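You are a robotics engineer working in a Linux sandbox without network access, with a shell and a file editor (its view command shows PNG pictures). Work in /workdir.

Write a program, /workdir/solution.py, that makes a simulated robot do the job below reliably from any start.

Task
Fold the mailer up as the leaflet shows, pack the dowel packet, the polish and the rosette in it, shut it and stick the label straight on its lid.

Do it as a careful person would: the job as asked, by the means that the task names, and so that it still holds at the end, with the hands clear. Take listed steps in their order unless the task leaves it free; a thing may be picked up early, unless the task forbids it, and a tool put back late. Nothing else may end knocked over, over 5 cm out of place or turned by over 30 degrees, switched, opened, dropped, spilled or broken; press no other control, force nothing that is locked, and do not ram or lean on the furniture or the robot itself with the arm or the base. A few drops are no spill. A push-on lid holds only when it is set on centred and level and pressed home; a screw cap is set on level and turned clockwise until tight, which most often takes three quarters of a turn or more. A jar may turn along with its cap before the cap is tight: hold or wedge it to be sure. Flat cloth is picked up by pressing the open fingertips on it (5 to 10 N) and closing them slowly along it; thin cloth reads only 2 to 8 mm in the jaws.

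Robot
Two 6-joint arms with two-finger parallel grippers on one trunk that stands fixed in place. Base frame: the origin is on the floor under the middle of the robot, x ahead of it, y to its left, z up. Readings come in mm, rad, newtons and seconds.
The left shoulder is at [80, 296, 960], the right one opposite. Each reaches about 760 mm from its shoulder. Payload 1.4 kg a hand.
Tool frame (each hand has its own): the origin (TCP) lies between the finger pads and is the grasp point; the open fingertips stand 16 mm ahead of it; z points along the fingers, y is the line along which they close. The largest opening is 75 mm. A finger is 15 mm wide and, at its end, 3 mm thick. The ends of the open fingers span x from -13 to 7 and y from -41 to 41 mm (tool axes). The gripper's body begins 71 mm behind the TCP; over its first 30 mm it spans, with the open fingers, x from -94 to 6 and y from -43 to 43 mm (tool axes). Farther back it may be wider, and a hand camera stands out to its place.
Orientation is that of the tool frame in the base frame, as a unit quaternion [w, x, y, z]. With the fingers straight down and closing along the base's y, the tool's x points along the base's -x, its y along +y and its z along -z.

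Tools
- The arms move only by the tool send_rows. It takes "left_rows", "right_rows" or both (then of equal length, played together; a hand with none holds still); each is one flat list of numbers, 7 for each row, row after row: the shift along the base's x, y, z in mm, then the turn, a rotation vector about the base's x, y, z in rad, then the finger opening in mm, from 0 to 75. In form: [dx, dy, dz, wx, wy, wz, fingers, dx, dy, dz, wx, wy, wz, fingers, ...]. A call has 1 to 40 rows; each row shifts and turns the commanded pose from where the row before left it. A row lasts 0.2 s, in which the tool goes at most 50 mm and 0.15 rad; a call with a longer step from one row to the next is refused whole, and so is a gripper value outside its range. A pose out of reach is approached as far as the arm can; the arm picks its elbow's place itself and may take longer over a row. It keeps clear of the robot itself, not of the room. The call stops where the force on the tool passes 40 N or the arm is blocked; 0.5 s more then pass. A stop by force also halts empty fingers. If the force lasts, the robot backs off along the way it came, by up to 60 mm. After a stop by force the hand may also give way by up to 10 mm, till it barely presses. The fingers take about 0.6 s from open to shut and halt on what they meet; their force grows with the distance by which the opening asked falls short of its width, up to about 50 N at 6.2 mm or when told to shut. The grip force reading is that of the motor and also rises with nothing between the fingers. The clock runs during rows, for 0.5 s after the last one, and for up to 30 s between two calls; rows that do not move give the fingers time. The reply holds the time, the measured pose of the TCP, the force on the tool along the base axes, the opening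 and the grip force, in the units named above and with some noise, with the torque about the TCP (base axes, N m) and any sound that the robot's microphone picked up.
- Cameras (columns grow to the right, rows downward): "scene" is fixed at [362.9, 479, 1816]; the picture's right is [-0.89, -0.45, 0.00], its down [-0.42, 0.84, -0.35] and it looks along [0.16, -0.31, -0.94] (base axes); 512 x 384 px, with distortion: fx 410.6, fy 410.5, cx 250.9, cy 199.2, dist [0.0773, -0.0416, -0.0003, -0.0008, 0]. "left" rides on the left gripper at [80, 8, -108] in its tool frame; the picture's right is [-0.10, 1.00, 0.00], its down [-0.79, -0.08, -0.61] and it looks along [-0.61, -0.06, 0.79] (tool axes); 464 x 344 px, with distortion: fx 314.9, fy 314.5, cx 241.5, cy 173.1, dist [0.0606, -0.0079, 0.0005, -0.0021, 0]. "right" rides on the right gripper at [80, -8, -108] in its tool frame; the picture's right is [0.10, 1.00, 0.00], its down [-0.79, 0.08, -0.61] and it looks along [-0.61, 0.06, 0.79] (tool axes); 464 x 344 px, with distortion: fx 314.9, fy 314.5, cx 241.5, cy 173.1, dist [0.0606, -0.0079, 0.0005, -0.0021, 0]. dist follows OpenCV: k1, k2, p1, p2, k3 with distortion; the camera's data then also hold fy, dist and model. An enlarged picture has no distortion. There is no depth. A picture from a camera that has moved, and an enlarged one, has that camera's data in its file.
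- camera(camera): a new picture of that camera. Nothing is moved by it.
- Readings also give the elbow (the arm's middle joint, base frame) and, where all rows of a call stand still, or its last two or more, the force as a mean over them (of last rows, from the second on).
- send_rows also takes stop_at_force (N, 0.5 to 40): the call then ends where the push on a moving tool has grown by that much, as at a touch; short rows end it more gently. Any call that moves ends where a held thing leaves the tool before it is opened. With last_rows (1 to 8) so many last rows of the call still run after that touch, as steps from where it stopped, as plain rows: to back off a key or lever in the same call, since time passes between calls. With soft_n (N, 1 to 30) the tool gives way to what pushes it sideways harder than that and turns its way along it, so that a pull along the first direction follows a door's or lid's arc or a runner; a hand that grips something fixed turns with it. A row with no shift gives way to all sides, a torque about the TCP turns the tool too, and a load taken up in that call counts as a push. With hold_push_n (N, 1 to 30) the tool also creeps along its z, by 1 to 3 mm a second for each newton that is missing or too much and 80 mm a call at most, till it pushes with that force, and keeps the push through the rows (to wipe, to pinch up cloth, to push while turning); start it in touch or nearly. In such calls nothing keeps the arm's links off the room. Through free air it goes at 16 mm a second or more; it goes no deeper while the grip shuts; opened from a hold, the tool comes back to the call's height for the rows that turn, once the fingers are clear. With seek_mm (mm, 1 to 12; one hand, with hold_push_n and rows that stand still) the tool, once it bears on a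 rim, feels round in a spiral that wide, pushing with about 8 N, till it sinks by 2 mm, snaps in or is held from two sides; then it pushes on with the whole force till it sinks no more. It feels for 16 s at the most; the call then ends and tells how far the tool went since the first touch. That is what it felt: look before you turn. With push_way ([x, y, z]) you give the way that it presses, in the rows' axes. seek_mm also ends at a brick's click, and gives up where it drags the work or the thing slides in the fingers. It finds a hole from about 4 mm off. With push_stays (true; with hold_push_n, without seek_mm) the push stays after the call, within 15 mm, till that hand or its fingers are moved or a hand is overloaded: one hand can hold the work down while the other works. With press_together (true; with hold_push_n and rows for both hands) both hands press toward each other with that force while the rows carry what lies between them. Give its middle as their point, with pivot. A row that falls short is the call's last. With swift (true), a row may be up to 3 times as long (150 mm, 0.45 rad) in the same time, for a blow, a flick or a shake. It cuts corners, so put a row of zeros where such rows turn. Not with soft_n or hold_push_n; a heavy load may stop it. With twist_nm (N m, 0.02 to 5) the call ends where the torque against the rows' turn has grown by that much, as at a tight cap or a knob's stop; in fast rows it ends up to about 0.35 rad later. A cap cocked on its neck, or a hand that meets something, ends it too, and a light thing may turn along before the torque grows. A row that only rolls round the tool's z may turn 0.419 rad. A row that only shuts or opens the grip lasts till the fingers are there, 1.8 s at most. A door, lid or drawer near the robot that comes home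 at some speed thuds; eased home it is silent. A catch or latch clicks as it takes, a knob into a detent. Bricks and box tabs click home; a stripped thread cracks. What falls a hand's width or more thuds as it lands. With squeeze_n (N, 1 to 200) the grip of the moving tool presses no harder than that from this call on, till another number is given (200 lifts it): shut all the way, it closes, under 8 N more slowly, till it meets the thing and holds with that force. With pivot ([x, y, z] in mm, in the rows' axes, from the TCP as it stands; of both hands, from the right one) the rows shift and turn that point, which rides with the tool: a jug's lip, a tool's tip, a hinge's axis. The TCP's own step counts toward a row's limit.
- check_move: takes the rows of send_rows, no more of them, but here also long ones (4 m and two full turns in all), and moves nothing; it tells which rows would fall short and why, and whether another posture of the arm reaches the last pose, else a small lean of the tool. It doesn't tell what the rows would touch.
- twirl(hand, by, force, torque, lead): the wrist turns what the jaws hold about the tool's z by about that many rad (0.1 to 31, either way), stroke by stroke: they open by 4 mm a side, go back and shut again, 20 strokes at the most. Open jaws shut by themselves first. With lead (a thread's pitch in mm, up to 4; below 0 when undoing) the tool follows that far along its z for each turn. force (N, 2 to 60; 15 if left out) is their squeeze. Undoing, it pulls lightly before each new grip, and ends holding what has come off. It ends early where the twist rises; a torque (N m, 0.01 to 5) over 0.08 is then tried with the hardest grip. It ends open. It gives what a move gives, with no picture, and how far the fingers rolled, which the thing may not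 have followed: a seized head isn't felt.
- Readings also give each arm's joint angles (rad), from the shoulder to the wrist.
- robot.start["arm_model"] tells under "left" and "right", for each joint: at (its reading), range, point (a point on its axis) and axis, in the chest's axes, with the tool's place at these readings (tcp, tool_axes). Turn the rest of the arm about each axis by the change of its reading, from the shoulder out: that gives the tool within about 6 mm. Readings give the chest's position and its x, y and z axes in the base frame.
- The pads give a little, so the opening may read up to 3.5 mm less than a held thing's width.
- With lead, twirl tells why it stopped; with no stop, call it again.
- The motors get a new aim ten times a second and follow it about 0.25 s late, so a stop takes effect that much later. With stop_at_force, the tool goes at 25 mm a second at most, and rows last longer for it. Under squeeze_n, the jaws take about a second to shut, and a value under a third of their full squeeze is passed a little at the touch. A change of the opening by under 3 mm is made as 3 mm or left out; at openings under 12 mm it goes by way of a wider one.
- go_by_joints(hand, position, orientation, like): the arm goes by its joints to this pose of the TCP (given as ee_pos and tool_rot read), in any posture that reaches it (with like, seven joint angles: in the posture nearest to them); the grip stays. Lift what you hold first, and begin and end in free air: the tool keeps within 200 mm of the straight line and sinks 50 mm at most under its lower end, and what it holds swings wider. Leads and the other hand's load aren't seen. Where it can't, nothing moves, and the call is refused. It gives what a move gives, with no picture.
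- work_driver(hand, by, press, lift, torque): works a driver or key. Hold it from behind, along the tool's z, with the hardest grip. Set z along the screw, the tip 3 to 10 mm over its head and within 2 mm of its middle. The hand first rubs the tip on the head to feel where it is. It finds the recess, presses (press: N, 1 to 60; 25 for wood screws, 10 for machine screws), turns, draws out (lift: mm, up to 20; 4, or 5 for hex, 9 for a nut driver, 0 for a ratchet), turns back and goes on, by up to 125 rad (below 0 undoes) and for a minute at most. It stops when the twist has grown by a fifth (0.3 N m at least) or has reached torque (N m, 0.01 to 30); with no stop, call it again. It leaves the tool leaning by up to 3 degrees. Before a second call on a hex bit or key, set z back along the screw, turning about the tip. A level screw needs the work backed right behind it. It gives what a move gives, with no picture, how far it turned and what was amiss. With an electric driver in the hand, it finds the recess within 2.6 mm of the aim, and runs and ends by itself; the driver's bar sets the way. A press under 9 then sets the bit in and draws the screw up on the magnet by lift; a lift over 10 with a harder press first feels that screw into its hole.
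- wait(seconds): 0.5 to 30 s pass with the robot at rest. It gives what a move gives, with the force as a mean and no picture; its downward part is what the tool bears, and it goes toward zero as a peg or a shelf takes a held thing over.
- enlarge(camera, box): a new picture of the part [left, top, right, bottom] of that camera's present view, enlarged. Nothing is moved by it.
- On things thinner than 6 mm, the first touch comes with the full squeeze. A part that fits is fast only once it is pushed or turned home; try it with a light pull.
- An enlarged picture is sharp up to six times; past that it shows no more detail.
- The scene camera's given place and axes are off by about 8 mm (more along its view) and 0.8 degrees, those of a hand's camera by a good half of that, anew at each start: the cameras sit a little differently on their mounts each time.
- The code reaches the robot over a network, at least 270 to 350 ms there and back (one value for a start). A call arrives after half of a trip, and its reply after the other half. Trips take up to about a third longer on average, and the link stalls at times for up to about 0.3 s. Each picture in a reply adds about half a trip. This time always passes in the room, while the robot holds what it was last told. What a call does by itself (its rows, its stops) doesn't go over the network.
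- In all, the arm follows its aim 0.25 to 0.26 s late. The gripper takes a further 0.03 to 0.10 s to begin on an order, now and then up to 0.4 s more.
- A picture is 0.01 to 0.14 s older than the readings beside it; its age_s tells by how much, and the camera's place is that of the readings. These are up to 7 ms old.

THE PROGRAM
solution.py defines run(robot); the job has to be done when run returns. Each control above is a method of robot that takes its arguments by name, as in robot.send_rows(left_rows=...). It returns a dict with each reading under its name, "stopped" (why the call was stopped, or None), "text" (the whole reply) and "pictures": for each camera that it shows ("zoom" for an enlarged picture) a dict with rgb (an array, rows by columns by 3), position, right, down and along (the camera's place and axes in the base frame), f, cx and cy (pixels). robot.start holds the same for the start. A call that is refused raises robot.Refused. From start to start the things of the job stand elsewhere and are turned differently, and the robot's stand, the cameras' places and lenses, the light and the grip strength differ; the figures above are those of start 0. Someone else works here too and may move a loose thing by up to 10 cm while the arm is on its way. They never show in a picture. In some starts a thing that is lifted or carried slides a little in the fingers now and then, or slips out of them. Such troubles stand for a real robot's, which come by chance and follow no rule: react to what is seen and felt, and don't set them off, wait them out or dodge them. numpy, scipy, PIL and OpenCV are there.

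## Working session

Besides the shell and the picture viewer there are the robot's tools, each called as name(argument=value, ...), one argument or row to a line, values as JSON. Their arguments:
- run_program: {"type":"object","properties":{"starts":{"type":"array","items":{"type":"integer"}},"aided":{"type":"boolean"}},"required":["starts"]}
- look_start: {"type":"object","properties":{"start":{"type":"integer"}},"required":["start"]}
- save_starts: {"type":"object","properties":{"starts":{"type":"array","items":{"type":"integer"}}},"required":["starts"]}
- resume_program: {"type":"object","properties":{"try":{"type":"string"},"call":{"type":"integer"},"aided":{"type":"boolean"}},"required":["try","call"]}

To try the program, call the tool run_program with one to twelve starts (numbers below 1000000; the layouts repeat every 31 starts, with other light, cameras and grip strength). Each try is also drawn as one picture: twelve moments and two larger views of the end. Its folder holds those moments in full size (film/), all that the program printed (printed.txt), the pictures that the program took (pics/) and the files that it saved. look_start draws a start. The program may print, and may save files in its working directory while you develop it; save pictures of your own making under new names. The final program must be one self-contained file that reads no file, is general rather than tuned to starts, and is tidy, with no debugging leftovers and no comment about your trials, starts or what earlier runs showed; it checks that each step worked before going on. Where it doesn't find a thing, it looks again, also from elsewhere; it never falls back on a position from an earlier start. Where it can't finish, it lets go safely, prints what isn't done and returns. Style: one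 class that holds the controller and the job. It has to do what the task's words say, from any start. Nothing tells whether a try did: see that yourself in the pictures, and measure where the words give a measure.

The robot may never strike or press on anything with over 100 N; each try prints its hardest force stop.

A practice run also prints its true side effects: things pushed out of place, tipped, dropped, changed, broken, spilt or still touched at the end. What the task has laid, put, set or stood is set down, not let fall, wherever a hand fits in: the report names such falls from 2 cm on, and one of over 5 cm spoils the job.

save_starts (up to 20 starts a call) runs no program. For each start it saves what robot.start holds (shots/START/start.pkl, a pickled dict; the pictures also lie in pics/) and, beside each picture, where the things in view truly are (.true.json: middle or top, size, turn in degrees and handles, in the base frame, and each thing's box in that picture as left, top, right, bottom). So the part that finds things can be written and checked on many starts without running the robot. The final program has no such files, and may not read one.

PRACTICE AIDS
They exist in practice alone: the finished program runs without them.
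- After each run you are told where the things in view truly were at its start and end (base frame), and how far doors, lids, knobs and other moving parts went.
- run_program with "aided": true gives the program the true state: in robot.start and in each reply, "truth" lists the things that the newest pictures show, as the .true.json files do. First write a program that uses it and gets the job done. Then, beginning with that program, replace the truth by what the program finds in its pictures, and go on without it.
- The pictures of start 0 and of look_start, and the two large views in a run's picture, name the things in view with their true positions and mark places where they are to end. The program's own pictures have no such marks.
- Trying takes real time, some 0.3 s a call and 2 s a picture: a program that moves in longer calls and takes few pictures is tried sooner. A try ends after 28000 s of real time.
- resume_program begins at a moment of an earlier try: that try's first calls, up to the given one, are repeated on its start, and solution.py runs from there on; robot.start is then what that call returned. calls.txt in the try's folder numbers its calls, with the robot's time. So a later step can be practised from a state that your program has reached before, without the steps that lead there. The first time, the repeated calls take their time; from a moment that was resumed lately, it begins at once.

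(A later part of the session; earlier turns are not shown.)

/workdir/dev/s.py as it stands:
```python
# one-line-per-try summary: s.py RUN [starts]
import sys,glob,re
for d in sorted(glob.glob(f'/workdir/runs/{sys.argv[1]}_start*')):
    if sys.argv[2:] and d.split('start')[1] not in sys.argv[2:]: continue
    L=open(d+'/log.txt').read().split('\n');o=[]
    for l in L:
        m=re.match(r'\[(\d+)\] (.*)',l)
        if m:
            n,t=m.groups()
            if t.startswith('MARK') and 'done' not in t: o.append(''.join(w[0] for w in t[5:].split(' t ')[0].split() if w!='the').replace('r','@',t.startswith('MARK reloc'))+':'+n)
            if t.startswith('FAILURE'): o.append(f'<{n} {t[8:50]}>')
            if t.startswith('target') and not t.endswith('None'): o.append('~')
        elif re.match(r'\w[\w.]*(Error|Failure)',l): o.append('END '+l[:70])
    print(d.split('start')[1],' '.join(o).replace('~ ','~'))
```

```bash
cd /workdir/dev; wc -l src/*.py; ls; python3 s.py 104 2>&1 | head -80
```

```text
   479 src/10_head.py
   391 src/20_arm.py
   254 src/30_vision.py
   154 src/40_find.py
   173 src/45_inspect.py
   285 src/50_plan.py
   422 src/60_fold.py
   394 src/70_do.py
   346 src/80_job.py
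  2898 total
__pycache__
base.py
bgdry.sh
build.sh
cal1.py
cal2.py
cal3.py
cal4.py
dead
dev.py
dry.py
drystates
ed.py
exp.py
exp2.py
exp3.py
f.sh
g.sh
job.py
k.sh
l.sh
lag.py
latch.py
layouts.pkl
lib.py
mon.sh
mont.py
off.py
planar
r.sh
rect.py
s.py
src
src_095
src_098
src_099
src_100
src_101
src_102
src_102b
src_103
src_104
tip.py
vis.py
vis2.py
wrap.py
72 Sfb:56 ll:92 tub:119 pubw:160 ~@:190 rbw:221 ~<248 the mailer cannot be made out ['fold_tray'> <263 the mailer cannot be made out ['check', 'i> <277 the mailer cannot be made out ['check', 'i> <294 the mailer cannot be made out ['check', 'i> <309 the mailer cannot be made out ['check', 'i> <324 the mailer cannot be made out ['check', 'i> END job.Failure: the mailer cannot be made out
73 Sfb:54 ~~~@:134 ll:164 tub:191 pubw:220 rbw:250 ~~@:279 ~@:294 rfw:325 tilbe:349 tilfe:372 tilfe:398 ~~~@:439 tirbe:465 tirfe:492 sbwu:513 sfwu:534 llow:555 llow:579 llow:601 llow:624 llow:646 llow:668 END TimeoutError: tries lift the left outer wall
78 Sfb:56 ~~@:107 ll:134 ~@:154 ~@:171 tub:193 pubw:220 rbw:252 ~@:266 rfw:299 tilbe:322 tilfe:351 tilfe:386 tirfe:414 ~@:428 tirbe:454 sbwu:473 llow:498 llow:547 clow:582 sfwu:603 lrow:629 ~@:649 crow:683 rlow:775 rrow:798 llb:832 rrow:870 Sfut:870 p:905 Spdp:905 p:926 Spp:926 p:957 p:982 Spr:982 ~@:999 ft:1044 flw:1080 frw:1113 pti:1154 plh:1170 Ssm:1170 ~~Stl:1206 Sliol:1231 Spio:1253
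79 Sfb:53 ~~@:100 ll:129 ~@:150 tub:183 pubw:215 rbw:257 rfw:290 ~@:307 tilbe:331 tilfe:354 ~@:369 tirbe:400 tirfe:425 sbwu:445 sfwu:465 llow:496 tirbe:520 sbwu:541 clow:582 clow:616 ~@:632 lrow:652 crow:694 sbwu:725 rrow:826 ~@:841 tilfe:870 <880 the right arm met something on its way ['f> crow:913 sbwu:934 rlow:1003 ~@:1015 rrow:1100 rrow:1115 crow:1133 crow:1164 crow:1186 crow:1208 END TimeoutError: tries crease the right outer wall
81 Sfb:54 ~@:78 ll:108 tub:133 pubw:158 rbw:187 ~@:200 rfw:233 tirbe:263 ~@:278 tilbe:303 tilfe:333 tirfe:361 sbwu:382 sfwu:402 llow:443 clow:478 lrow:522 lrow:562 lrow:608 lrow:652 lrow:694 ~@:708 crow:738 crow:768 rlow:838 <849 the mailer has been moved ['fold_tray', 'f> rrow:906 ~@:919 tilbe:949 llb:988 tilfe:1009 tilfe:1046 rlow:1112 rlow:1165 rlow:1223 rlow:1288 rlow:1354 END TimeoutError: tries roll the left outer wall
83 Sfb:55 ~~@:106 ll:135 tub:159 pubw:187 rbw:227 rfw:259 ~~@:289 tilbe:316 tilfe:341 tirbe:366 tirfe:392 sbwu:416 sfwu:439 llow:462 clow:498 ~@:514 lrow:556 crow:592 rlow:626 llb:665 rrow:706 Sfut:706 p:735 Spdp:735 p:760 Spp:760 p:782 p:806 Spr:806 ~@:822 ft:863 flw:898 frw:932 frw:964 pti:1006 plh:1022 Ssm:1022 Stl:1037 Sliol:1063 Spio:1086
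86 Sfb:55 <56 there is no place at which the hands reach> <58 there is no place at which the hands reach> <60 there is no place at which the hands reach> <62 there is no place at which the hands reach> <64 there is no place at which the hands reach> <66 there is no place at which the hands reach> END job.Failure: there is no place at which the hands reach the mailer
87 Sfb:55 ~@:76 ll:106 tub:131 pubw:162 rbw:195 ~@:209 rfw:232 rfw:264 rfw:289 ~@:306 tilbe:329 tilfe:350 tilfe:377 tirbe:404 tirfe:431 sbwu:453 sfwu:472 ~~@:505 llow:530 clow:568 lrow:589 crow:624 rlow:661 llb:695 rrow:733 Sfut:733 p:767 Spdp:767 p:793 Spp:793 p:820 Spr:820 ~@:834 ft:872 flw:908 <914 the left hand missed its hold ['shut_once'> frw:951 pti:991 plh:1006 Ssm:1006 Stl:1021 Sliol:1042 Spio:1064
88 Sfb:56 ~@:83 ll:116 tub:142 pubw:174 rbw:206 rfw:239 tilfe:266 ~@:284 tilbe:310 tirbe:337 tirfe:364 sbwu:384 sfwu:402 llow:436 clow:475 lrow:516 lrow:538 lrow:577 crow:613 rlow:660 llb:698 rrow:740 Sfut:740 ~@:757 p:781 Spdp:781 p:807 Spp:807 p:834 Spr:834 ~@:847 ft:886 flw:924 <931 the left hand missed its hold ['shut_once'> frw:967 pti:1014 plh:1031 Ssm:1031 Stl:1043 Sliol:1071 Spio:1096
89 Sfb:55 ~@:75 ll:110 tub:138 pubw:173 ~@:196 rbw:228 ~@:246 rfw:274 rfw:312 rfw:343 ~@:358 tilbe:388 tilfe:419 tilfe:448 tirbe:479 ~@:492 tirfe:519 sbwu:539 sfwu:559 lrow:590 lrow:617 ~@:635 llow:659 ~@:678 clow:716 ~@:734 crow:773 rlow:815 llb:849 rrow:896 Sfut:896 ~@:914 p:939 Spdp:939 p:964 Spp:964 p:987 Spr:987 ~@:1002 ft:1043 frw:1078 flw:1112 pti:1152 plh:1174 Ssm:1174 ~Stl:1197 Sliol:1223 Spio:1253
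93 Sfb:55 ~@:80 ll:113 ll:134 ll:158 <196 the mailer cannot be made out ['fold_tray'> ll:226 ll:256 ll:278 END TimeoutError: tries lift the lid
95 Sfb:54 ll:88 tub:113 pubw:145 rbw:179 ~@:195 rfw:225 tilbe:252 ~@:264 tilfe:292 tirbe:324 tirbe:349 tirfe:375 sbwu:399 sfwu:426 llow:447 llow:470 llow:492 lrow:513 lrow:534 crow:567 ~@:579 clow:614 rlow:658 llb:692 rrow:737 Sfut:737 p:762 Spdp:762 p:792 Spp:792 p:818 Spr:818 ~@:831 ft:872 flw:909 frw:945 pti:988 plh:1007 Ssm:1007 Stl:1024 Sliol:1047 Spio:1069
```

```bash
cd /workdir/dev; cat src/70_do.py
```

```text
    # ---------------------------------------------------------------- working on the card

    def at(self, tip, R=None, opening=None, force=None, **_):
        """A stop for a move, from its values in the box's frame."""
        M, origin = box_frame(self.place)
        pushes = force is not None and force.any()
        return origin + M @ tip, None if R is None else M @ R, opening, M @ force if pushes else None

    def tip(self, hand):
        M, origin = box_frame(self.place)
        return (self.pose(hand)[0] - origin) @ M

    def touch_down(self, hand, tip, force=5.0):
        """Lower the fingers till they bear on what lies at about this place; tells how much higher they are."""
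        self.move(hand, self.at(tip + 8 * Z), step=12, exact=3)
        self.move(hand, self.at(tip + 3 * Z), exact=1.2)
        self.move(hand, self.at(tip, force=-0.6 * force * Z), self.at(tip, force=-force * Z))
        self.st(hand, "touch")
        return (self.tip(hand)[2] - tip[2]) * Z

    def take_hold(self, hand, hold, force):
        """Press the mailer down with a force or, with none, clamp it or prop it."""
        tip = hold["tip"]
        if force:
            for most in (force, 0.75 * force, 0.6 * force):
                self.move(hand, self.at(tip + 5 * Z), step=12, exact=2.5)
                if self.move(hand, *(self.at(tip, force=-share * most * Z) for share in (0, 0.3, 0.6, 1)), step=6):
                    return
            raise Failure(f"the {hand} hand cannot hold the mailer down")
        if hold["opening"] == CLAMP:
            if self.move(hand, self.at(tip), step=12, exact=1.5):
                self.move(hand, (None, None, 0), rest=2)
            if not 0.8 < self.width(hand) < 15:
                raise Failure(f"the {hand} hand missed its hold")
            self.clamped = hand, self.pose(hand), self.place
        else:
            self.move(hand, self.at(tip + 10 * Y), step=12, exact=1.5)
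            self.move(hand, self.at(tip), step=3, rest=2)

    def keep_up(self):
        """A hand that clamps the mailer gives way to a push on it, and the mailer with it."""
        if self.clamped:
            hand, (rest, rest_axes), place = self.clamped
            held, axes = self.pose(hand)
            spin = np.degrees(log(axes @ rest_axes.T)[2])
            self.place = (held + turn(Z, spin) @ (place - rest)) * [1, 1, 0] + (place[2] + spin) * Z

    def let_go(self, hand, hold):
        self.keep_up()
        self.clamped = None
        if hold[0]["opening"] == CLAMP:
            self.move(hand, (None, None, CLAMP), rest=1)
        self.move(hand, self.at(hold[0]["tip"] + 4 * Z), self.at(**hold[1]), step=12)

    def follow(self, hand, way, extra=None):
        """Go along a way stop by stop, adding to an extra push where the fingers lag; tells how many stops were reached."""
        extra = 0 * Z if extra is None else extra
        for i, s in enumerate(way):
            for again in (True, False):
                free = self.move(hand, self.at(**{**s, "force": s["force"] + extra}), step=12)
                self.keep_up()
                self.st(hand, f"{[round(a) for a in s['folds'].values()]} plan {s['force'].round(1)} extra {extra.round(1)}" + (f" held {(self.place - self.clamped[2]).round()}" if self.clamped else ""))
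                self.watch()
                lag = s["tip"] - self.tip(hand)
                if np.linalg.norm(lag) > (26 if again else 17) - 4 * (not free):
                    return i
                J = box_frame(self.place)[0].T @ self.true_pose(hand, self.aim[hand])[2][:3]
                extra[:] = limited(extra + 0.7 * np.linalg.solve(J / STIFFNESS @ J.T + 0.3 * np.eye(3), lag), 3)
                if np.linalg.norm(lag) < (3 if s is way[-1] or not free else 12):
                    break
        return len(way)

    def swing(self, hand, way):
        self.move(hand, self.at(**way[1]), step=12, exact=1.5)
        reached = self.follow(hand, way[2:])
        self.peek()
        self.retrace(hand, way[:reached + 3])

    def tug(self, hand, way):
        self.move(hand, self.at(**way[1]), step=12, exact=1.5)
        self.move(hand, *(self.at(**s) for s in way[2:4]), step=10, exact=2)
        self.st(hand, "lifted")
        self.watch()
        self.move(hand, self.at(**way[4]), step=4, rest=3)
        self.st(hand, "pinched")
        self.watch()
        if self.width(hand) > 0.8:
            for s in way[5:-2]:
                self.move(hand, self.at(**s), step=10)
                self.st(hand, f"{[round(a) for a in s['folds'].values()]} plan {s['force'].round(1)}")
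                self.watch()
            self.peek()
            self.move(hand, *(self.at(**{**s, "force": None}) for s in (way[-4], way[-2])), step=10)
        tip, R = self.pose(hand)
        self.move(hand, (None, None, 50), rest=1)
        self.move(hand, (tip - 45 * R[:, 2],))

    def sweep(self, hand, way):
        """Push a stiff flap round, the harder the less it yields."""
        place, extra = self.place, 0 * Z
        self.move(hand, self.at(**way[1]), step=12, exact=1.5)
        self.move(hand, self.at(way[2]["tip"]))
        for i, s in enumerate(way[3:], 3):
            push = unit(s["force"])
            spin = cross(unit(way[i - 1]["force"]), push)
            extra, outward = exp(spin) @ extra, unit(cross(push, spin))
            for _ in range(4):
                self.move(hand, self.at(**{**s, "force": s["force"] + extra}), step=12)
                self.keep_up()
                lag = cross(unit(spin), cross(s["tip"] - self.tip(hand), unit(spin)))
                self.st(hand, f"{[round(a) for a in s['folds'].values()]} plan {s['force'].round(1)} extra {extra.round(1)} lag {lag @ push:.1f}/{np.linalg.norm(lag):.1f} held {(self.place - place).round()}")
                self.watch()
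                extra = limited(extra + 0.12 * lag - outward * max((extra + 0.12 * lag) @ outward - 0.8, 0), 4)
                if lag @ push < 3:
                    break
            if lag @ push < -13:
                return self.move(hand, self.at(self.tip(hand) - 60 * s["R"][:, 2]), step=10)
            if lag @ push > 10:
                break
        self.peek()
        self.place = place
        self.retrace(hand, way[:i + 1])

    def retrace(self, hand, way):
        """Go back along a way, so that the card springs back gently."""
        self.move(hand, *(self.at(**{**s, "force": None}) for s in way[-2::-1]), step=25)

    def crease(self, hand, way):
        """The fingers may catch on the wall's end at first; they then lift it by that."""
        self.move(hand, self.at(**way[1]), step=12, exact=1.5)
        self.move(hand, *(self.at(**s) for s in way[2:5]), step=6)
        self.st(hand, "entered")
        reached = self.follow(hand, way[5:-2])
        if reached < len(way) - 10:
            return self.retrace(hand, way[:reached + 6])
        self.move(hand, *(self.at(**s) for s in way[-2:]), step=10)
        self.peek()

    def roll(self, hand, way):
        """The jaws rise as they close on the double wall, so that its tab clears the base."""
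        self.move(hand, self.at(**way[1]), step=12, exact=1.5)
        inward, clicks = np.sign(way[6]["force"]) * X, self.clicks
        reached = self.follow(hand, way[2:6] + shifted(way[6:7], 6 * inward))
        way = shifted(way, np.clip((self.tip(hand) - way[6]["tip"]) @ inward - 1, -2, 5) * inward)
        reached += self.follow(hand, way[7:-4]) if reached == 5 else 0
        if reached >= len(way) - 7:
            self.move(hand, *(self.at(**s) for s in way[-4:-1]), step=2.5, rest=1, squeeze_n=25)
            if self.latch(hand, way[-2]["tip"] - 5 * Z, clicks):
                self.latched.add("left" if inward[0] > 0 else "right")
        tip, R = self.pose(hand)
        self.move(hand, (tip, None, min(self.width(hand) * 1.6, 74)), (tip - 58 * R[:, 2],), step=8)

    def latch(self, hand, spot, clicks):
        """Pinch a double wall, rub it down with a light grip and ease off, till its tab clicks; tells whether it has."""
        for squeeze in (30, 200, 200, 200, 200, 200):
            self.move(hand, (None, None, 0), rest=4, squeeze_n=squeeze)
            self.keep_up()
            self.st(hand, "pinched")
            self.peek()
            tip, width = self.tip(hand), self.width(hand)
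            if width > 27:
                break
            for press in (6, 12, 16, 20) if width < 13 else ():
                self.move(hand, self.at(tip, force=-press * Z), rest=2, step=3, squeeze_n=8)
                self.st(hand, "rubbed down")
                if self.tip(hand)[2] < max(tip[2] - 7, 12) or self.clicks > clicks:
                    break
            self.move(hand, self.at(self.tip(hand)), (None, None, width + 6), step=1.5, rest=2)
            self.st(hand, "eased")
            if self.clicks > clicks:
                return width < 20
            self.move(hand, self.at(spot, None, width + 9), step=3)
        return False

    def scoop(self, hand, way):
        """If the pad slips off the edge, it ends too far in, and it tries again."""
        inward = unit(way[2]["force"])
        for press in (6, 8.5, 4):
            level = self.touch_down(hand, way[1]["tip"])
            self.move(hand, self.at(way[2]["tip"] + level, force=1.3 * way[2]["force"] - press * Z), step=3, rest=2)
            self.st(hand, "loaded")
            self.move(hand, *(self.at(**s) for s in shifted(way[2:], level)), step=5, rest=2)
            self.st(hand, "up")
            self.peek()
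            slipped = (self.tip(hand) - way[-1]["tip"]) @ inward > 13
            self.move(hand, self.at(way[-1]["tip"]), self.at(way[-1]["tip"] - 25 * inward), step=8)
            if not slipped:
                return
            self.move(hand, self.at(way[0]["tip"]))

    def squeeze_in(self, hand, way):
        """Take the tuck past the front wall, keeping up with the mailer as it yields; tells how far it has, or None."""
        extra, shift, i = 0 * Z, 0 * Z, 3
        for look in range(10 * (self.follow(hand, way[:4], extra) == 4)):
            shift, tuck = self.wedged(hand, shift, way[i]["folds"])
            lag = way[i]["tip"] + shift - self.tip(hand)
            shift, i = shift - lag * X, i + (np.linalg.norm(lag[1:]) < 4 + look / 3)
            if tuck > 75 and i == len(way):
                return shift
            if tuck <= 75 or not self.follow(hand, shifted([way[i]], shift), extra):
                break
        return None

    def enter(self, hand, way):
        """One finger keeps the lid down while the other lets go of the tuck; if that stays inside, the lid is pressed home."""
        self.move(hand, self.at(**way[1]), step=12, exact=1.5)
        shift = self.squeeze_in(hand, way[2:9])
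        if shift is not None and self.follow(hand, shifted(way[9:11], shift)) and self.wedged(hand, shift, way[10]["folds"])[1] > 86:
            self.follow(hand, shifted(way[11:], shift))
            self.move(hand, self.at(way[-1]["tip"] + shift, force=-6 * Z), rest=3)
            self.peek()
        self.move(hand, self.at(self.tip(hand), None, 70), self.at(self.tip(hand) + vec(0, -8, 25)), step=6)
        self.move(hand, self.at(**{**way[0], "opening": 70}))

    def press_home(self, hand, way):
        self.move(hand, self.at(**way[1]), step=12, exact=1.5)
        self.follow(hand, way[2:])
        self.ajar = self.tip(hand)[2] > way[-1]["tip"][2] + 8
        self.peek()
        self.retrace(hand, way)

    def fetch(self, hand, name, grip):
        """Take a thing off the table, unless it has been moved; tells whether it is held."""
        middle = self.things[name]["middle"]
        tip, R = grip_pose(middle, *grip)
        self.go(hand, tip + 70 * Z, R, 75)
        self.move(hand, (tip + 38 * Z,), exact=2)
        pic = self.look(hand)
        seen = self.find_things(pic).get(name)
        aside = np.linalg.norm(cross(unit(seen["middle"] - pic["at"]), middle - pic["at"])) if seen else np.inf
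        self.note("before", name, aside, seen and ((seen["middle"] - middle).round(1), seen["match"]))
        if aside < 10 or self.tries[f"pack the {name}"] % 3 == 2 and not 16 < aside < np.inf:
            self.move(hand, (tip + 20 * Z,), (tip,), step=8, exact=2)
            self.st(hand, "round it")
            if self.pose(hand)[0][2] - tip[2] < 6:
                self.move(hand, (None, None, 0), rest=3, squeeze_n=11)
                self.st(hand, "gripped")
            if not self.holding(hand, name):
                self.move(hand, (None, None, 75), rest=1)
        self.move(hand, (tip + 70 * Z,), step=10)
        return self.holding(hand, name)

    def put_down(self, hand, spot, grip):
        tip, R = grip_pose(spot, *grip)
        self.go(hand, tip + 70 * Z, R, load=28)
        self.move(hand, (tip,), step=8, exact=2)
        self.move(hand, (None, None, 75), rest=2)
        self.move(hand, (tip + 70 * Z,))

    def holding(self, hand, name):
        return any(size and -6 < self.width(hand) - size < 5 for size in THINGS[name][:2])

    def set_down(self, name, plan):
        """Carry a thing into the tray and let go of it, unless it has slipped from the fingers."""
        way, (x, y, *_, yaw) = plan["way"], plan["settings"][1:]
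        self.go("right", *self.at(**way[0])[:2], load=28)
        self.refine("right")
        self.move("right", self.at(way[1]["tip"]), exact=1.5)
        if not self.holding("right", name):
            return
        for again in (True, True, False):
            self.move("right", *(self.at(s["tip"]) for s in way[2:]), step=8, exact=2)
            self.st("right", "down")
            if not again or not self.packed or self.tip("right")[2] < way[-1]["tip"][2] + 7:
                break
            # It has come down on what is packed already.
            away = min((vec(x, y) - point[:2] for points in self.packed.values() for point in points), key=np.linalg.norm)
            (x, y), way = (x, y) + 4 * unit(away), shifted(way, 4 * vec(*unit(away), 0))
            self.move("right", self.at(way[2]["tip"]), step=8)
        self.peek()
        self.packed[name] = block((x, y), THINGS[name], yaw) + (CARD - TABLE) * Z
        self.move("right", (None, None, self.width("right") + 9), rest=3)
        self.move("right", *(self.at(s["tip"]) for s in way[-2::-1]), step=8)

    def peel(self, hand, grip):
        """Take the label by its free end and peel it off the feeder; tells whether it is off."""
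        tips, R = self.peel_way(*grip)
        self.go(hand, tips[0], R, 34)
        self.move(hand, (tips[1],), exact=2)
        self.move(hand, (tips[2],), step=8, exact=1.5)
        self.move(hand, (tips[3], None, 0), step=2.2, rest=3)
        self.st(hand, "pinched")
        self.move(hand, *((tip,) for tip in tips[4:]), step=5)
        self.st(hand, "peeled")
        left = self.find_label(self.zoom(self.label[0], 330))
        return self.width(hand) > 0.15 or left is None or np.linalg.norm(left[0] - self.label[0]) > 10

    def lay(self, plan):
        """See how the label sits in the fingers and lay it on; the other hand keeps it down while the sticky finger leaves it."""
        hand, hold, (_, side, grip) = plan["hand"], plan["hold"], plan["settings"]
        self.note("plan", hand, plan["settings"], plan["score"], hold[0]["tip"], hold[0]["R"][:, 2], hold[0]["R"][:, 1], hold[0]["opening"], plan["press"])
        self.go(hand, *self.at(**plan["way"][0])[:2], load=70)
        self.refine(hand)
        self.move(hand, self.at(**plan["way"][1]), exact=1.5)
        way = self.lay_way(side, grip, *self.held_label(hand, side))
        for s in way[1:6]:
            self.move(hand, self.at(**s), step=5, exact=None if s is way[5] else 1.5)
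        self.carried = {}
        self.peek()
        try:
            self.go(OTHER[hand], *self.at(**hold[1])[:3])
            self.take_hold(OTHER[hand], hold[0], plan["press"])
            self.st(OTHER[hand], "hold")
            self.peek()
        finally:
            self.move(hand, self.at(**way[6]), step=3, rest=2)
            self.st(hand, "opened")
            self.move(hand, self.at(**way[7]), step=4)
            self.st(hand, "back")
            self.peek()
            self.move(hand, self.at(**way[8]))
        self.let_go(OTHER[hand], hold)

    def dab(self, hand, way):
        for s in way[1:-1]:
            self.move(hand, self.at(s["tip"] + 8 * Z), exact=3)
            self.move(hand, *(self.at(s["tip"], force=share * s["force"]) for share in (0, 0.6, 1)), step=4, rest=3)
            self.st(hand, "dab")
            self.move(hand, self.at(s["tip"] + 12 * Z), step=6)
        self.move(hand, self.at(**way[-1]))

    def carry_out(self, plan, action):
        """One hand holds the card, if need be, while the other works."""
        hand, hold = plan["hand"], plan.get("hold")
        self.note("plan", hand, plan["settings"], plan["score"], *((hold[0]["tip"], hold[0]["R"][:, 2], hold[0]["R"][:, 1], hold[0]["opening"], plan["press"]) if hold else ()))
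        self.park(*SIDES)
        if hold:
            self.go(OTHER[hand], *self.at(**hold[1])[:3])
            self.refine(OTHER[hand])
        try:
            if hold:
                self.take_hold(OTHER[hand], hold[0], plan["press"])
                self.st(OTHER[hand], "hold")
            self.go(hand, *self.at(**plan["way"][0])[:3])
            self.refine(hand)
            action(hand, plan["way"])
            self.park(hand)
        finally:
            if hold:
                self.let_go(OTHER[hand], hold)

    def find_slot(self, hand, tip):
        """Draw a finger over the base till it drops into a slot; the blank half follows it. Tells whether it has dropped."""
        out = np.sign(tip[0]) * X
        start = tip - 9 * out + (0, 2, -2, 4, -4)[self.tries["slot"] % 5] * Y + CARD * Z
        start += self.touch_down(hand, start, 3)
        hop = (4.5 - 1.5 * (self.tries["slot"] % 3)) * out - 0.7 * limited(self.tip(hand) - start, 4)
        self.tries["slot"] += 1
        self.move(hand, self.at(start + 4 * Z), self.at(start + hop + 3 * Z), step=4, exact=1.2)
        for ahead in (0, 7, 14, 22, 31, 40):
            there = start + hop + ahead * out
            self.move(hand, self.at(there, force=(ahead > 0) * 0.5 * out - 1.8 * Z), self.at(there, force=-3 * Z), step=2, rest=1)
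            self.st(hand, "rubbed")
            self.spy(hand)
            if start[2] - self.tip(hand)[2] > 1.7:
                self.tries["slot"] = 0
                return True
        return False

    def slide(self, hand, grip, path):
        """Take the mailer by a handle and slide it through a row of places."""
        tip, R, push = grip["tip"], grip["R"], grip["force"]
        clamped, behind = not push.any(), -14 * push * [1, 1, 0]
        self.park(OTHER[hand])
        self.go(hand, *self.at(tip + behind - 45 * R[:, 2], R, grip["opening"])[:3])
        self.refine(hand)
        if push[2]:
            held, found = self.find_slot(hand, tip), self.tip(hand)
            self.place = self.place + (self.at(found)[0] - self.at(tip)[0]) * [1, 1, 0] * (1 if held else 0.5)
            tip = vec(*tip[:2], found[2])
        else:
            held = self.move(hand, self.at(tip + behind), step=12, exact=1.2)
        if held and clamped:
            self.move(hand, (None, None, 0), rest=2)
        path = uniform_filter1d(np.r_[[self.place], path[1:], path[-1:]], 3, axis=0, mode="nearest")
        for first in range(1, len(path), 4):
            if not held or self.width(hand) < 0.8 or push[2] and self.tip(hand)[2] > tip[2] + 2.2:
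                break
            stops = []
            for place in path[first:first + 4]:
                before, middle, spin = self.at(tip)[0], self.at(BALANCE)[0], wrap(place[2] - self.place[2])
                self.place = place
                there, axes = self.at(tip, R)[:2]
                # A finger has play in a slot, so it turns ahead of the blank.
                ahead = turn(Z, 5 * np.tanh((cross(middle - there, self.at(BALANCE)[0] - middle)[2] + 270 * spin) / 500))
                stops.append((there, ahead @ axes, None, limited(there - before, 0.7) - 1.8 * Z) if push[2] else (there, axes))
            self.move(hand, *stops, step=10)
            self.st(hand, "slid")
        if held:
            self.place = self.place + (self.pose(hand)[0] - self.at(tip)[0]) * [1, 1, 0]
        tip = self.tip(hand)
        self.move(hand, self.at(tip + behind, None, grip["opening"]), rest=1)
        self.move(hand, self.at(tip + behind - 35 * R[:, 2]))
```

```bash
cd /workdir/dev; cat src/80_job.py
```

```text
    # ---------------------------------------------------------------- the job

    def look_round(self):
        """Find the things that are still to be packed, and all else that is in the way."""
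        self.park(*SIDES)
        pic = self.look()
        if self.label is None:
            self.note_label(self.find_label(pic))
        self.things.update({name: thing for name, thing in self.find_things(pic).items() if name not in self.packed})
        self.find_clutter(pic)

    def get_ready(self):
        """Find all things, and calibrate both arms and all cameras on the flat blank."""
        self.park(*SIDES)
        self.sightings, self.fix = [], {hand: ARM_USUAL.copy() for hand in SIDES}
        self.place = self.find_blank(self.look())
        if self.place is None:
            raise Failure("the blank cannot be found")
        M, origin = box_frame(self.place)
        pic = self.zoom(origin + M @ BALANCE, 640)
        self.place = self.fit_edges([pic], (20, 14, 9, 6, 3, 2), (15, 5))["place"]
        self.note("sight", self.sight(pic), self.place)
        self.find_table(self.look())
        self.look_round()
        for hand in SIDES:
            self.survey(hand)
            self.park(hand)
            self.check_unmoved()
        self.label = None
        self.find_table(self.look())
        self.look_round()
        self.check()

    def next_folds(self, angles, best):
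        """The folds that may come next: their names, their works, their actions, and what should or may come of them."""
        def end_height(name):
            face, reach, *_ = ROWS[name]
            return placed(angles, face, (PANELS[name]["hinge"] + reach * PANELS[name]["out"]) * [1, 1, 0])[2]

        def swing(name, top):
            action = self.sweep if name == "front wall" and self.tries["raise the front wall"] % 2 else self.swing
            return fold(f"raise the {name}", partial(self.swing_work, angles, name, top), action, {name: sprung(top)})

        def side_fold(side):
            outer, bend = f"{side} outer wall", bend_of(angles, side)
            if bend >= 55:
                return fold(f"roll the {outer}", partial(self.roll_work, angles, side), self.roll,
                            {**side_wall(side, 89, 179), "back wall": 87}, side_wall(side, 48, 115))
            gap = np.clip(15 - 2 * self.tries[f"lift the {outer}"] + 5 * self.tries[f"crease the {outer}"], 7, 19)
            if end_height(outer) < gap and angles[outer] < 45:
                return fold(f"lift the {outer}", partial(self.lift_work, angles, outer), self.scoop, {outer: 12})
            return fold(f"crease the {outer}", partial(self.crease_work, angles, side), self.crease,
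                        side_wall(side, 18, 73), side_wall(side, 48, 20))

        if end_height("back wall") < 12:
            return [fold("lift the lid", partial(self.lift_work, angles, "back wall"), self.scoop, {"back wall": 0, "lid": 7})]
        if best["front wall"] < max(16 - 2.5 * self.tries["tip up the blank"], 7) and angles["back wall"] < 30:
            return [fold("tip up the blank", partial(self.tip_work, angles), self.swing, {"front wall": 30}, {"back wall": 20})]
        if best["back wall"] < 25:
            return [fold("pull up the back wall", partial(self.tug_work, angles), self.tug, {"back wall": 35})]
        if best["back wall"] < 77:
            return [swing("back wall", 158)]
        if best["front wall"] < 78:
            return [swing("front wall", 166)]
        sides = [side for side in SIDES if not locked(angles, side)]
        ears = [fold(f"turn in the {ear}", partial(self.ear_work, angles, ear), self.swing, {ear: 92, PANELS[ear]["parent"]: 68})
                for ear in (f"{side} {end} ear" for side in sides for end in ("back", "front")) if angles[ear] < 72]
        walls = [fold(name, partial(self.upright_work, angles, wall), self.swing, {wall: 82})
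                 for wall, least in (("back wall", 73), ("front wall", 76)) for name in [f"set the {wall} upright"]
                 if angles[wall] < least - 2 * self.tries[name] and len(sides) == 2]
        straight = [side for side in sides if bend_of(angles, side) < 55]
        failed = sum(self.tries[f"crease the {side} outer wall"] for side in straight)
        lean, leeway = partial(fold, "lean the lid back", partial(self.lean_work, angles), self.swing), self.tries["lean the lid back"]
        if len(sides) == 1 and angles["back wall"] + angles["lid"] > 95.5 + 1.5 * leeway:
            walls.append(lean({"lid": 3}))
        elif len(sides) == 2 and straight and angles["back wall"] > self.upright(angles) + max(2.5 - 3 * failed, 0) + 2 * leeway:
            walls.append(lean({"back wall": self.upright(angles) - 2}))
        seats = [fold(name, partial(self.seat_work, angles, side), self.dab, {}) for side in SIDES.keys() - self.latched
                 for name in [f"seat the {side} wall"] if angles is self.angles and self.clicks < 2 and self.tries[name] < 2]
        return ears or walls or [side_fold(side) for side in straight or sides] or seats

    def next_flaps(self, angles, best):
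        """The folds that may come next on the lid. Only the spring of its tuck holds it shut, so that is bent sparingly."""
        lowered, home = angles["lid"] + angles["back wall"] - 90, {"lid": 90, "tuck": 90, "back wall": 90}
        if lowered > 60:
            again = self.tries["press the lid home"] < (3 if self.ajar or lowered < 84 else 1)
            return [fold("press the lid home", partial(self.home_work, angles), self.press_home, home)] * (
                again and angles is self.angles)
        if angles["tuck"] < 56 - 2 * self.tries["fold the tuck"] and min(angles[wing] for wing in LID_FLAPS[1:]) < 30:
            top = 122 + 4 * self.tries["fold the tuck"]
            return [fold("fold the tuck", partial(self.tuck_work, angles, top), self.sweep, {"tuck": 64})]
        wings = [fold(f"fold the {wing}", partial(self.wing_work, angles, wing), self.sweep, {wing: 92})
                 for wing in LID_FLAPS[1:] if angles[wing] < 84 - 2 * self.tries[f"fold the {wing}"]]
        return wings or [fold("put the tuck in", partial(self.enter_work, angles), self.enter, home, {"lid": 33, "tuck": 62})]

    def relocate(self, works):
        """Slide the mailer to where the first of these pieces of work can be done, and as many more as can be."""
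        self.tries["slide"] += 1
        self.look_round()
        places, costs, first_leg = self.routes()
        target = self.best_place(works, places, costs)
        if target is None:
            raise Failure("there is no place at which the hands reach the mailer")
        merit = self.merit(works, target, -np.inf)
        for legs in range(1, 7):
            leg = first_leg(distance(places, target).argmin())
            self.note("target", target, merit, leg and (leg[0], len(leg[2]), leg[2][-1].round().tolist(), leg[1]["tip"].round().tolist()))
            if leg is None:
                return
            self.slide(*leg)
            self.check()
            if distance(self.place, target) < 30 or self.merit(works, self.place, merit - 7 * legs) > merit - 7 * legs:
                return
            places, costs, first_leg = self.routes()

    def outlook(self, next_folds, count=6):
        """The works of the folds ahead, if each comes out as it should."""
        angles, best, works = self.angles, self.best, []
        while len(works) < count and (folds := next_folds(angles, best)):
            works.append(folds[0][1]())
            angles = {**angles, **folds[0][3][0]}
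            best = {name: max(best[name], angle) for name, angle in angles.items()}
        return works

    def fold_once(self, next_folds):
        """Make one of the next folds, or slide the mailer to where that can be done; tells whether any was left."""
        self.best = {name: max(self.best[name], angle) for name, angle in self.angles.items()}
        folds = next_folds(self.angles, self.best)
        for name, lay_out, action, outcomes in folds:
            work = lay_out()
            for options in filter(None, (work, work["holds"])):
                options["cost"] += min(self.tries[name], 2) * self.rng.uniform(-2, 2, len(options["cost"]))
            plan = self.choose(work, self.place)
            self.note("fold", name, plan and plan["score"])
            if plan and plan["score"] > -6 - 8 * self.tries["slide"]:
                self.begin(name)
                self.carry_out(plan, action)
                self.mark("done")
                self.check(*outcomes)
                self.mark(name)
                return True
        if folds:
            self.relocate(self.outlook(next_folds))
            self.mark("relocated")
        return bool(folds)

    def fold_tray(self):
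        """A blank that rocks on its back wall's crease only looks as if its front wall had been raised."""
        self.angles["front wall"] *= self.tries["tip up the blank"] > 0
        return self.fold_once(self.next_folds)

    def shut_once(self):
        """With its tuck folded the mailer is hard to slide, so it first goes to where the whole lid can be worked on."""
        if not self.tries["fold the tuck"] and not self.tries["slide"]:
            works = self.outlook(self.next_flaps)
            if grips := self.label and self.label_grips():
                shut = {**self.angles, **dict.fromkeys(("back wall", "lid", *LID_FLAPS), 90)}
                works.append(dict(self.label_work(shut, grips), weight=0.12))
            if not all((plan := self.choose(work, self.place)) and plan["score"] > 4 for work in works):
                self.relocate(works)
                self.mark("relocated")
        return self.fold_once(self.next_flaps)

    def begin(self, name):
        """Count a try at something, and give up what never comes out right."""
        self.tries[name] += 1
        self.tries["slide"] = 0
        if self.tries[name] > 9:
            raise Failure(f"it does not work to {name}")

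    def search(self, hand, find, near):
        """What a function finds in a hand's pictures: first where it is thought to be, then all over the table."""
        spots = [vec(self.edge + x, y, TABLE) for x, y in ((120, -330), (320, -330), (320, -110), (120, -110), (220, 110))]
        for spot in spots if near is None else [near, near, *spots]:
            q, _, Rs = self.views(hand, spot, 15, (220, 320))
            if len(q):
                self.travel(hand, q[np.argmin(4 * Rs[:, 2, 2] + np.abs(q - self.aim[hand]).max(1))], 75)
                if found := find(self.look(hand)):
                    return found
        return None

    def locate(self, name):
        """Find a thing on the table from above, and then more exactly with the right hand's camera; tells whether it is there."""
        self.look_round()
        self.note("from above", name, name in self.things and (self.things[name]["middle"].round(1), self.things[name]["yaw"], self.things[name]["match"]))
        found = self.search("right", lambda pic: self.find_things(pic).get(name), self.things.get(name, {}).get("middle"))
        self.note("from near", name, found and (found["middle"].round(1), found["yaw"], found["match"]), self.truth.get(name))
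        if found:
            self.things[name] = found
            self.map_room()
        return bool(found)

    def tray_view(self):
        """The colours inside the tray, seen from above."""
        self.park(*SIDES)
        M, origin = box_frame(self.place)
        pic = self.zoom(origin, 560)
        tone = np.log(cv2.GaussianBlur(pic["rgb"].astype(np.float32), (0, 0), 1.5) + 12)
        return np.transpose([sample(tone[..., channel], project(origin + TRAY @ M.T, pic)) for channel in range(3)])

    def trace_lost(self, name, before):
        """A thing that has left the fingers early lies on the table or, if the view of it has changed, in the tray."""
        change = self.tray_view() - before
        change = np.linalg.norm(change - np.median(change, 0), axis=1)
        self.look_round()
        self.note("lost", name, name in self.things, 100 * (change > 0.2).mean())
        if name not in self.things and (change > 0.2).mean() > 0.03:
            top = TRAY[change > 0.7 * np.percentile(change, 97)]
            self.packed[name] = np.r_[top, top - 12 * Z]

    def pack(self, name):
        """One try at packing a thing, or at setting it where it is easier to take; tells whether it is still to be packed."""
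        if name in self.packed:
            return False
        before = self.tray_view()
        if not self.locate(name):
            raise Failure(f"the {name} cannot be found")
        work, spot = self.pack_work(self.angles, name), self.things[name]["middle"]
        plan = work and self.choose(work, self.place)
        self.note("pack", name, plan and (plan["score"], plan["settings"]))
        if work and not plan:
            others = (self.pack_work(self.angles, other) for other in self.things if other != name)
            self.relocate([work, *filter(None, others)])
            self.mark("relocated")
            return True
        hand, grip, spot, there = ("right", plan["settings"][5], spot, plan["settings"][5]) if plan else self.better_spot(name)
        self.note("take", hand, grip, spot, there)
        self.begin(f"pack the {name}")
        if self.fetch(hand, name, grip):
            del self.things[name]
            self.map_room()
            try:
                if plan:
                    self.set_down(name, plan)
            finally:
                if name not in self.packed and self.holding(hand, name):
                    self.put_down(hand, spot, there)
            self.check()
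            if name not in self.packed:
                self.trace_lost(name, before)
            self.mark("packed")
        return name not in self.packed

    def take_label(self):
        """One try at taking the label off its feeder, once the lid is within reach; tells whether it is still there."""
        self.look_round()
        if self.label:
            self.note_label(self.find_label(self.zoom(self.label[0], 330)))
        else:
            self.note_label(self.search("right", self.find_label, None))
        if not self.label:
            raise Failure("the label cannot be found")
        work = self.label_work(self.angles, self.label_grips())
        plan = self.choose(work, self.place)
        if plan is None:
            self.relocate([work, self.dab_work(self.angles, LABEL_SPOT)])
            return True
        hand, grip = plan["hand"], plan["settings"][2]
        self.note("label", hand, plan["settings"], plan["score"], self.label, self.truth.get("label"))
        self.begin("take the label")
        self.note_label(self.search(hand, self.find_label, self.label[0]))
        self.note("near", self.label)
        if self.peel(hand, grip):
            self.carried = {hand: grip}
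        return not self.carried

    def lay_label(self):
        """One try at laying the label on the lid; tells whether it is still held."""
        if not self.carried:
            return False
        (hand, grip), = self.carried.items()
        work = self.label_work(self.angles, [(0, hand, grip)])
        plan = self.choose(work, self.place)
        if plan is None:
            self.relocate([work])
        else:
            self.lay(plan)
        return bool(self.carried)

    def label_on_lid(self):
        """The label's middle in the box's frame, and how far it is from straight."""
        self.check()
        M, origin = box_frame(self.place)
        found = self.find_label(self.zoom(origin + M @ LABEL_SPOT, 330), LABEL_SPOT[2])
        found = found or self.search("right", partial(self.find_label, height=LABEL_SPOT[2]), origin + M @ LABEL_SPOT)
        self.note("on lid", found and ((found[0] - origin) @ M, wrap(found[1] - self.place[2], 90)), self.truth.get("label"))
        if not found or (np.abs((found[0] - origin) @ M)[:2] > (70, 25)).any():
            raise Failure("the label is not on the lid")
        return (found[0] - origin) @ M, wrap(found[1] - self.place[2], 90)

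    def press_label(self):
        """One try at pressing the label on; tells whether that is still to be done."""
        work = self.dab_work(self.angles, self.label_on_lid()[0])
        plan = self.choose(work, self.place)
        if plan is None:
            self.relocate([work])
            return True
        self.carry_out(plan, self.dab)
        if abs(skew := self.label_on_lid()[1]) > 5:
            print(f"Not done: the label sits {abs(skew):.0f} degrees askew.")
        return False

    def persist(self, step):
        """Repeat a step while something is left of it; after a failure, take stock and try again."""
        failure, failures = None, 0
        while failures < 6:
            try:
                if failure and step != self.get_ready:
                    self.check()
                if self.tries["slide"] > 6:
                    raise Failure("the mailer cannot be slid to where the hands reach it")
                if not step():
                    return
                failure = None
            except Failure as error:
                failure, failures = error, failures + 1
                self.note("FAILURE", error, self.where(error))
        raise failure

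    def steps(self):
        return {"find the blank": self.get_ready, "fold up the tray": self.fold_tray,
                **{f"pack the {name}": partial(self.pack, name) for name in THINGS},
                "shut the mailer": self.shut_once, "take the label": self.take_label,
                "lay it on the lid": self.lay_label, "press it on": self.press_label}

    def run(self):
        steps = self.steps()
        try:
            for name in list(steps):
                self.persist(steps[name])
                del steps[name]
                self.mark("STEP " + name)
        except Failure as failure:
            print(f"Not done: {', '.join(steps)}, because {failure}.")
        if self.ajar:
            print("Not done: the lid does not go all the way home.")
        for hand in self.away[::-1]:
            try:
                self.park(hand)
            except Failure as failure:
                print(f"Not done: clear the {hand} hand away, because {failure}.")


def run(robot):
    MailerJob(robot).run()
```

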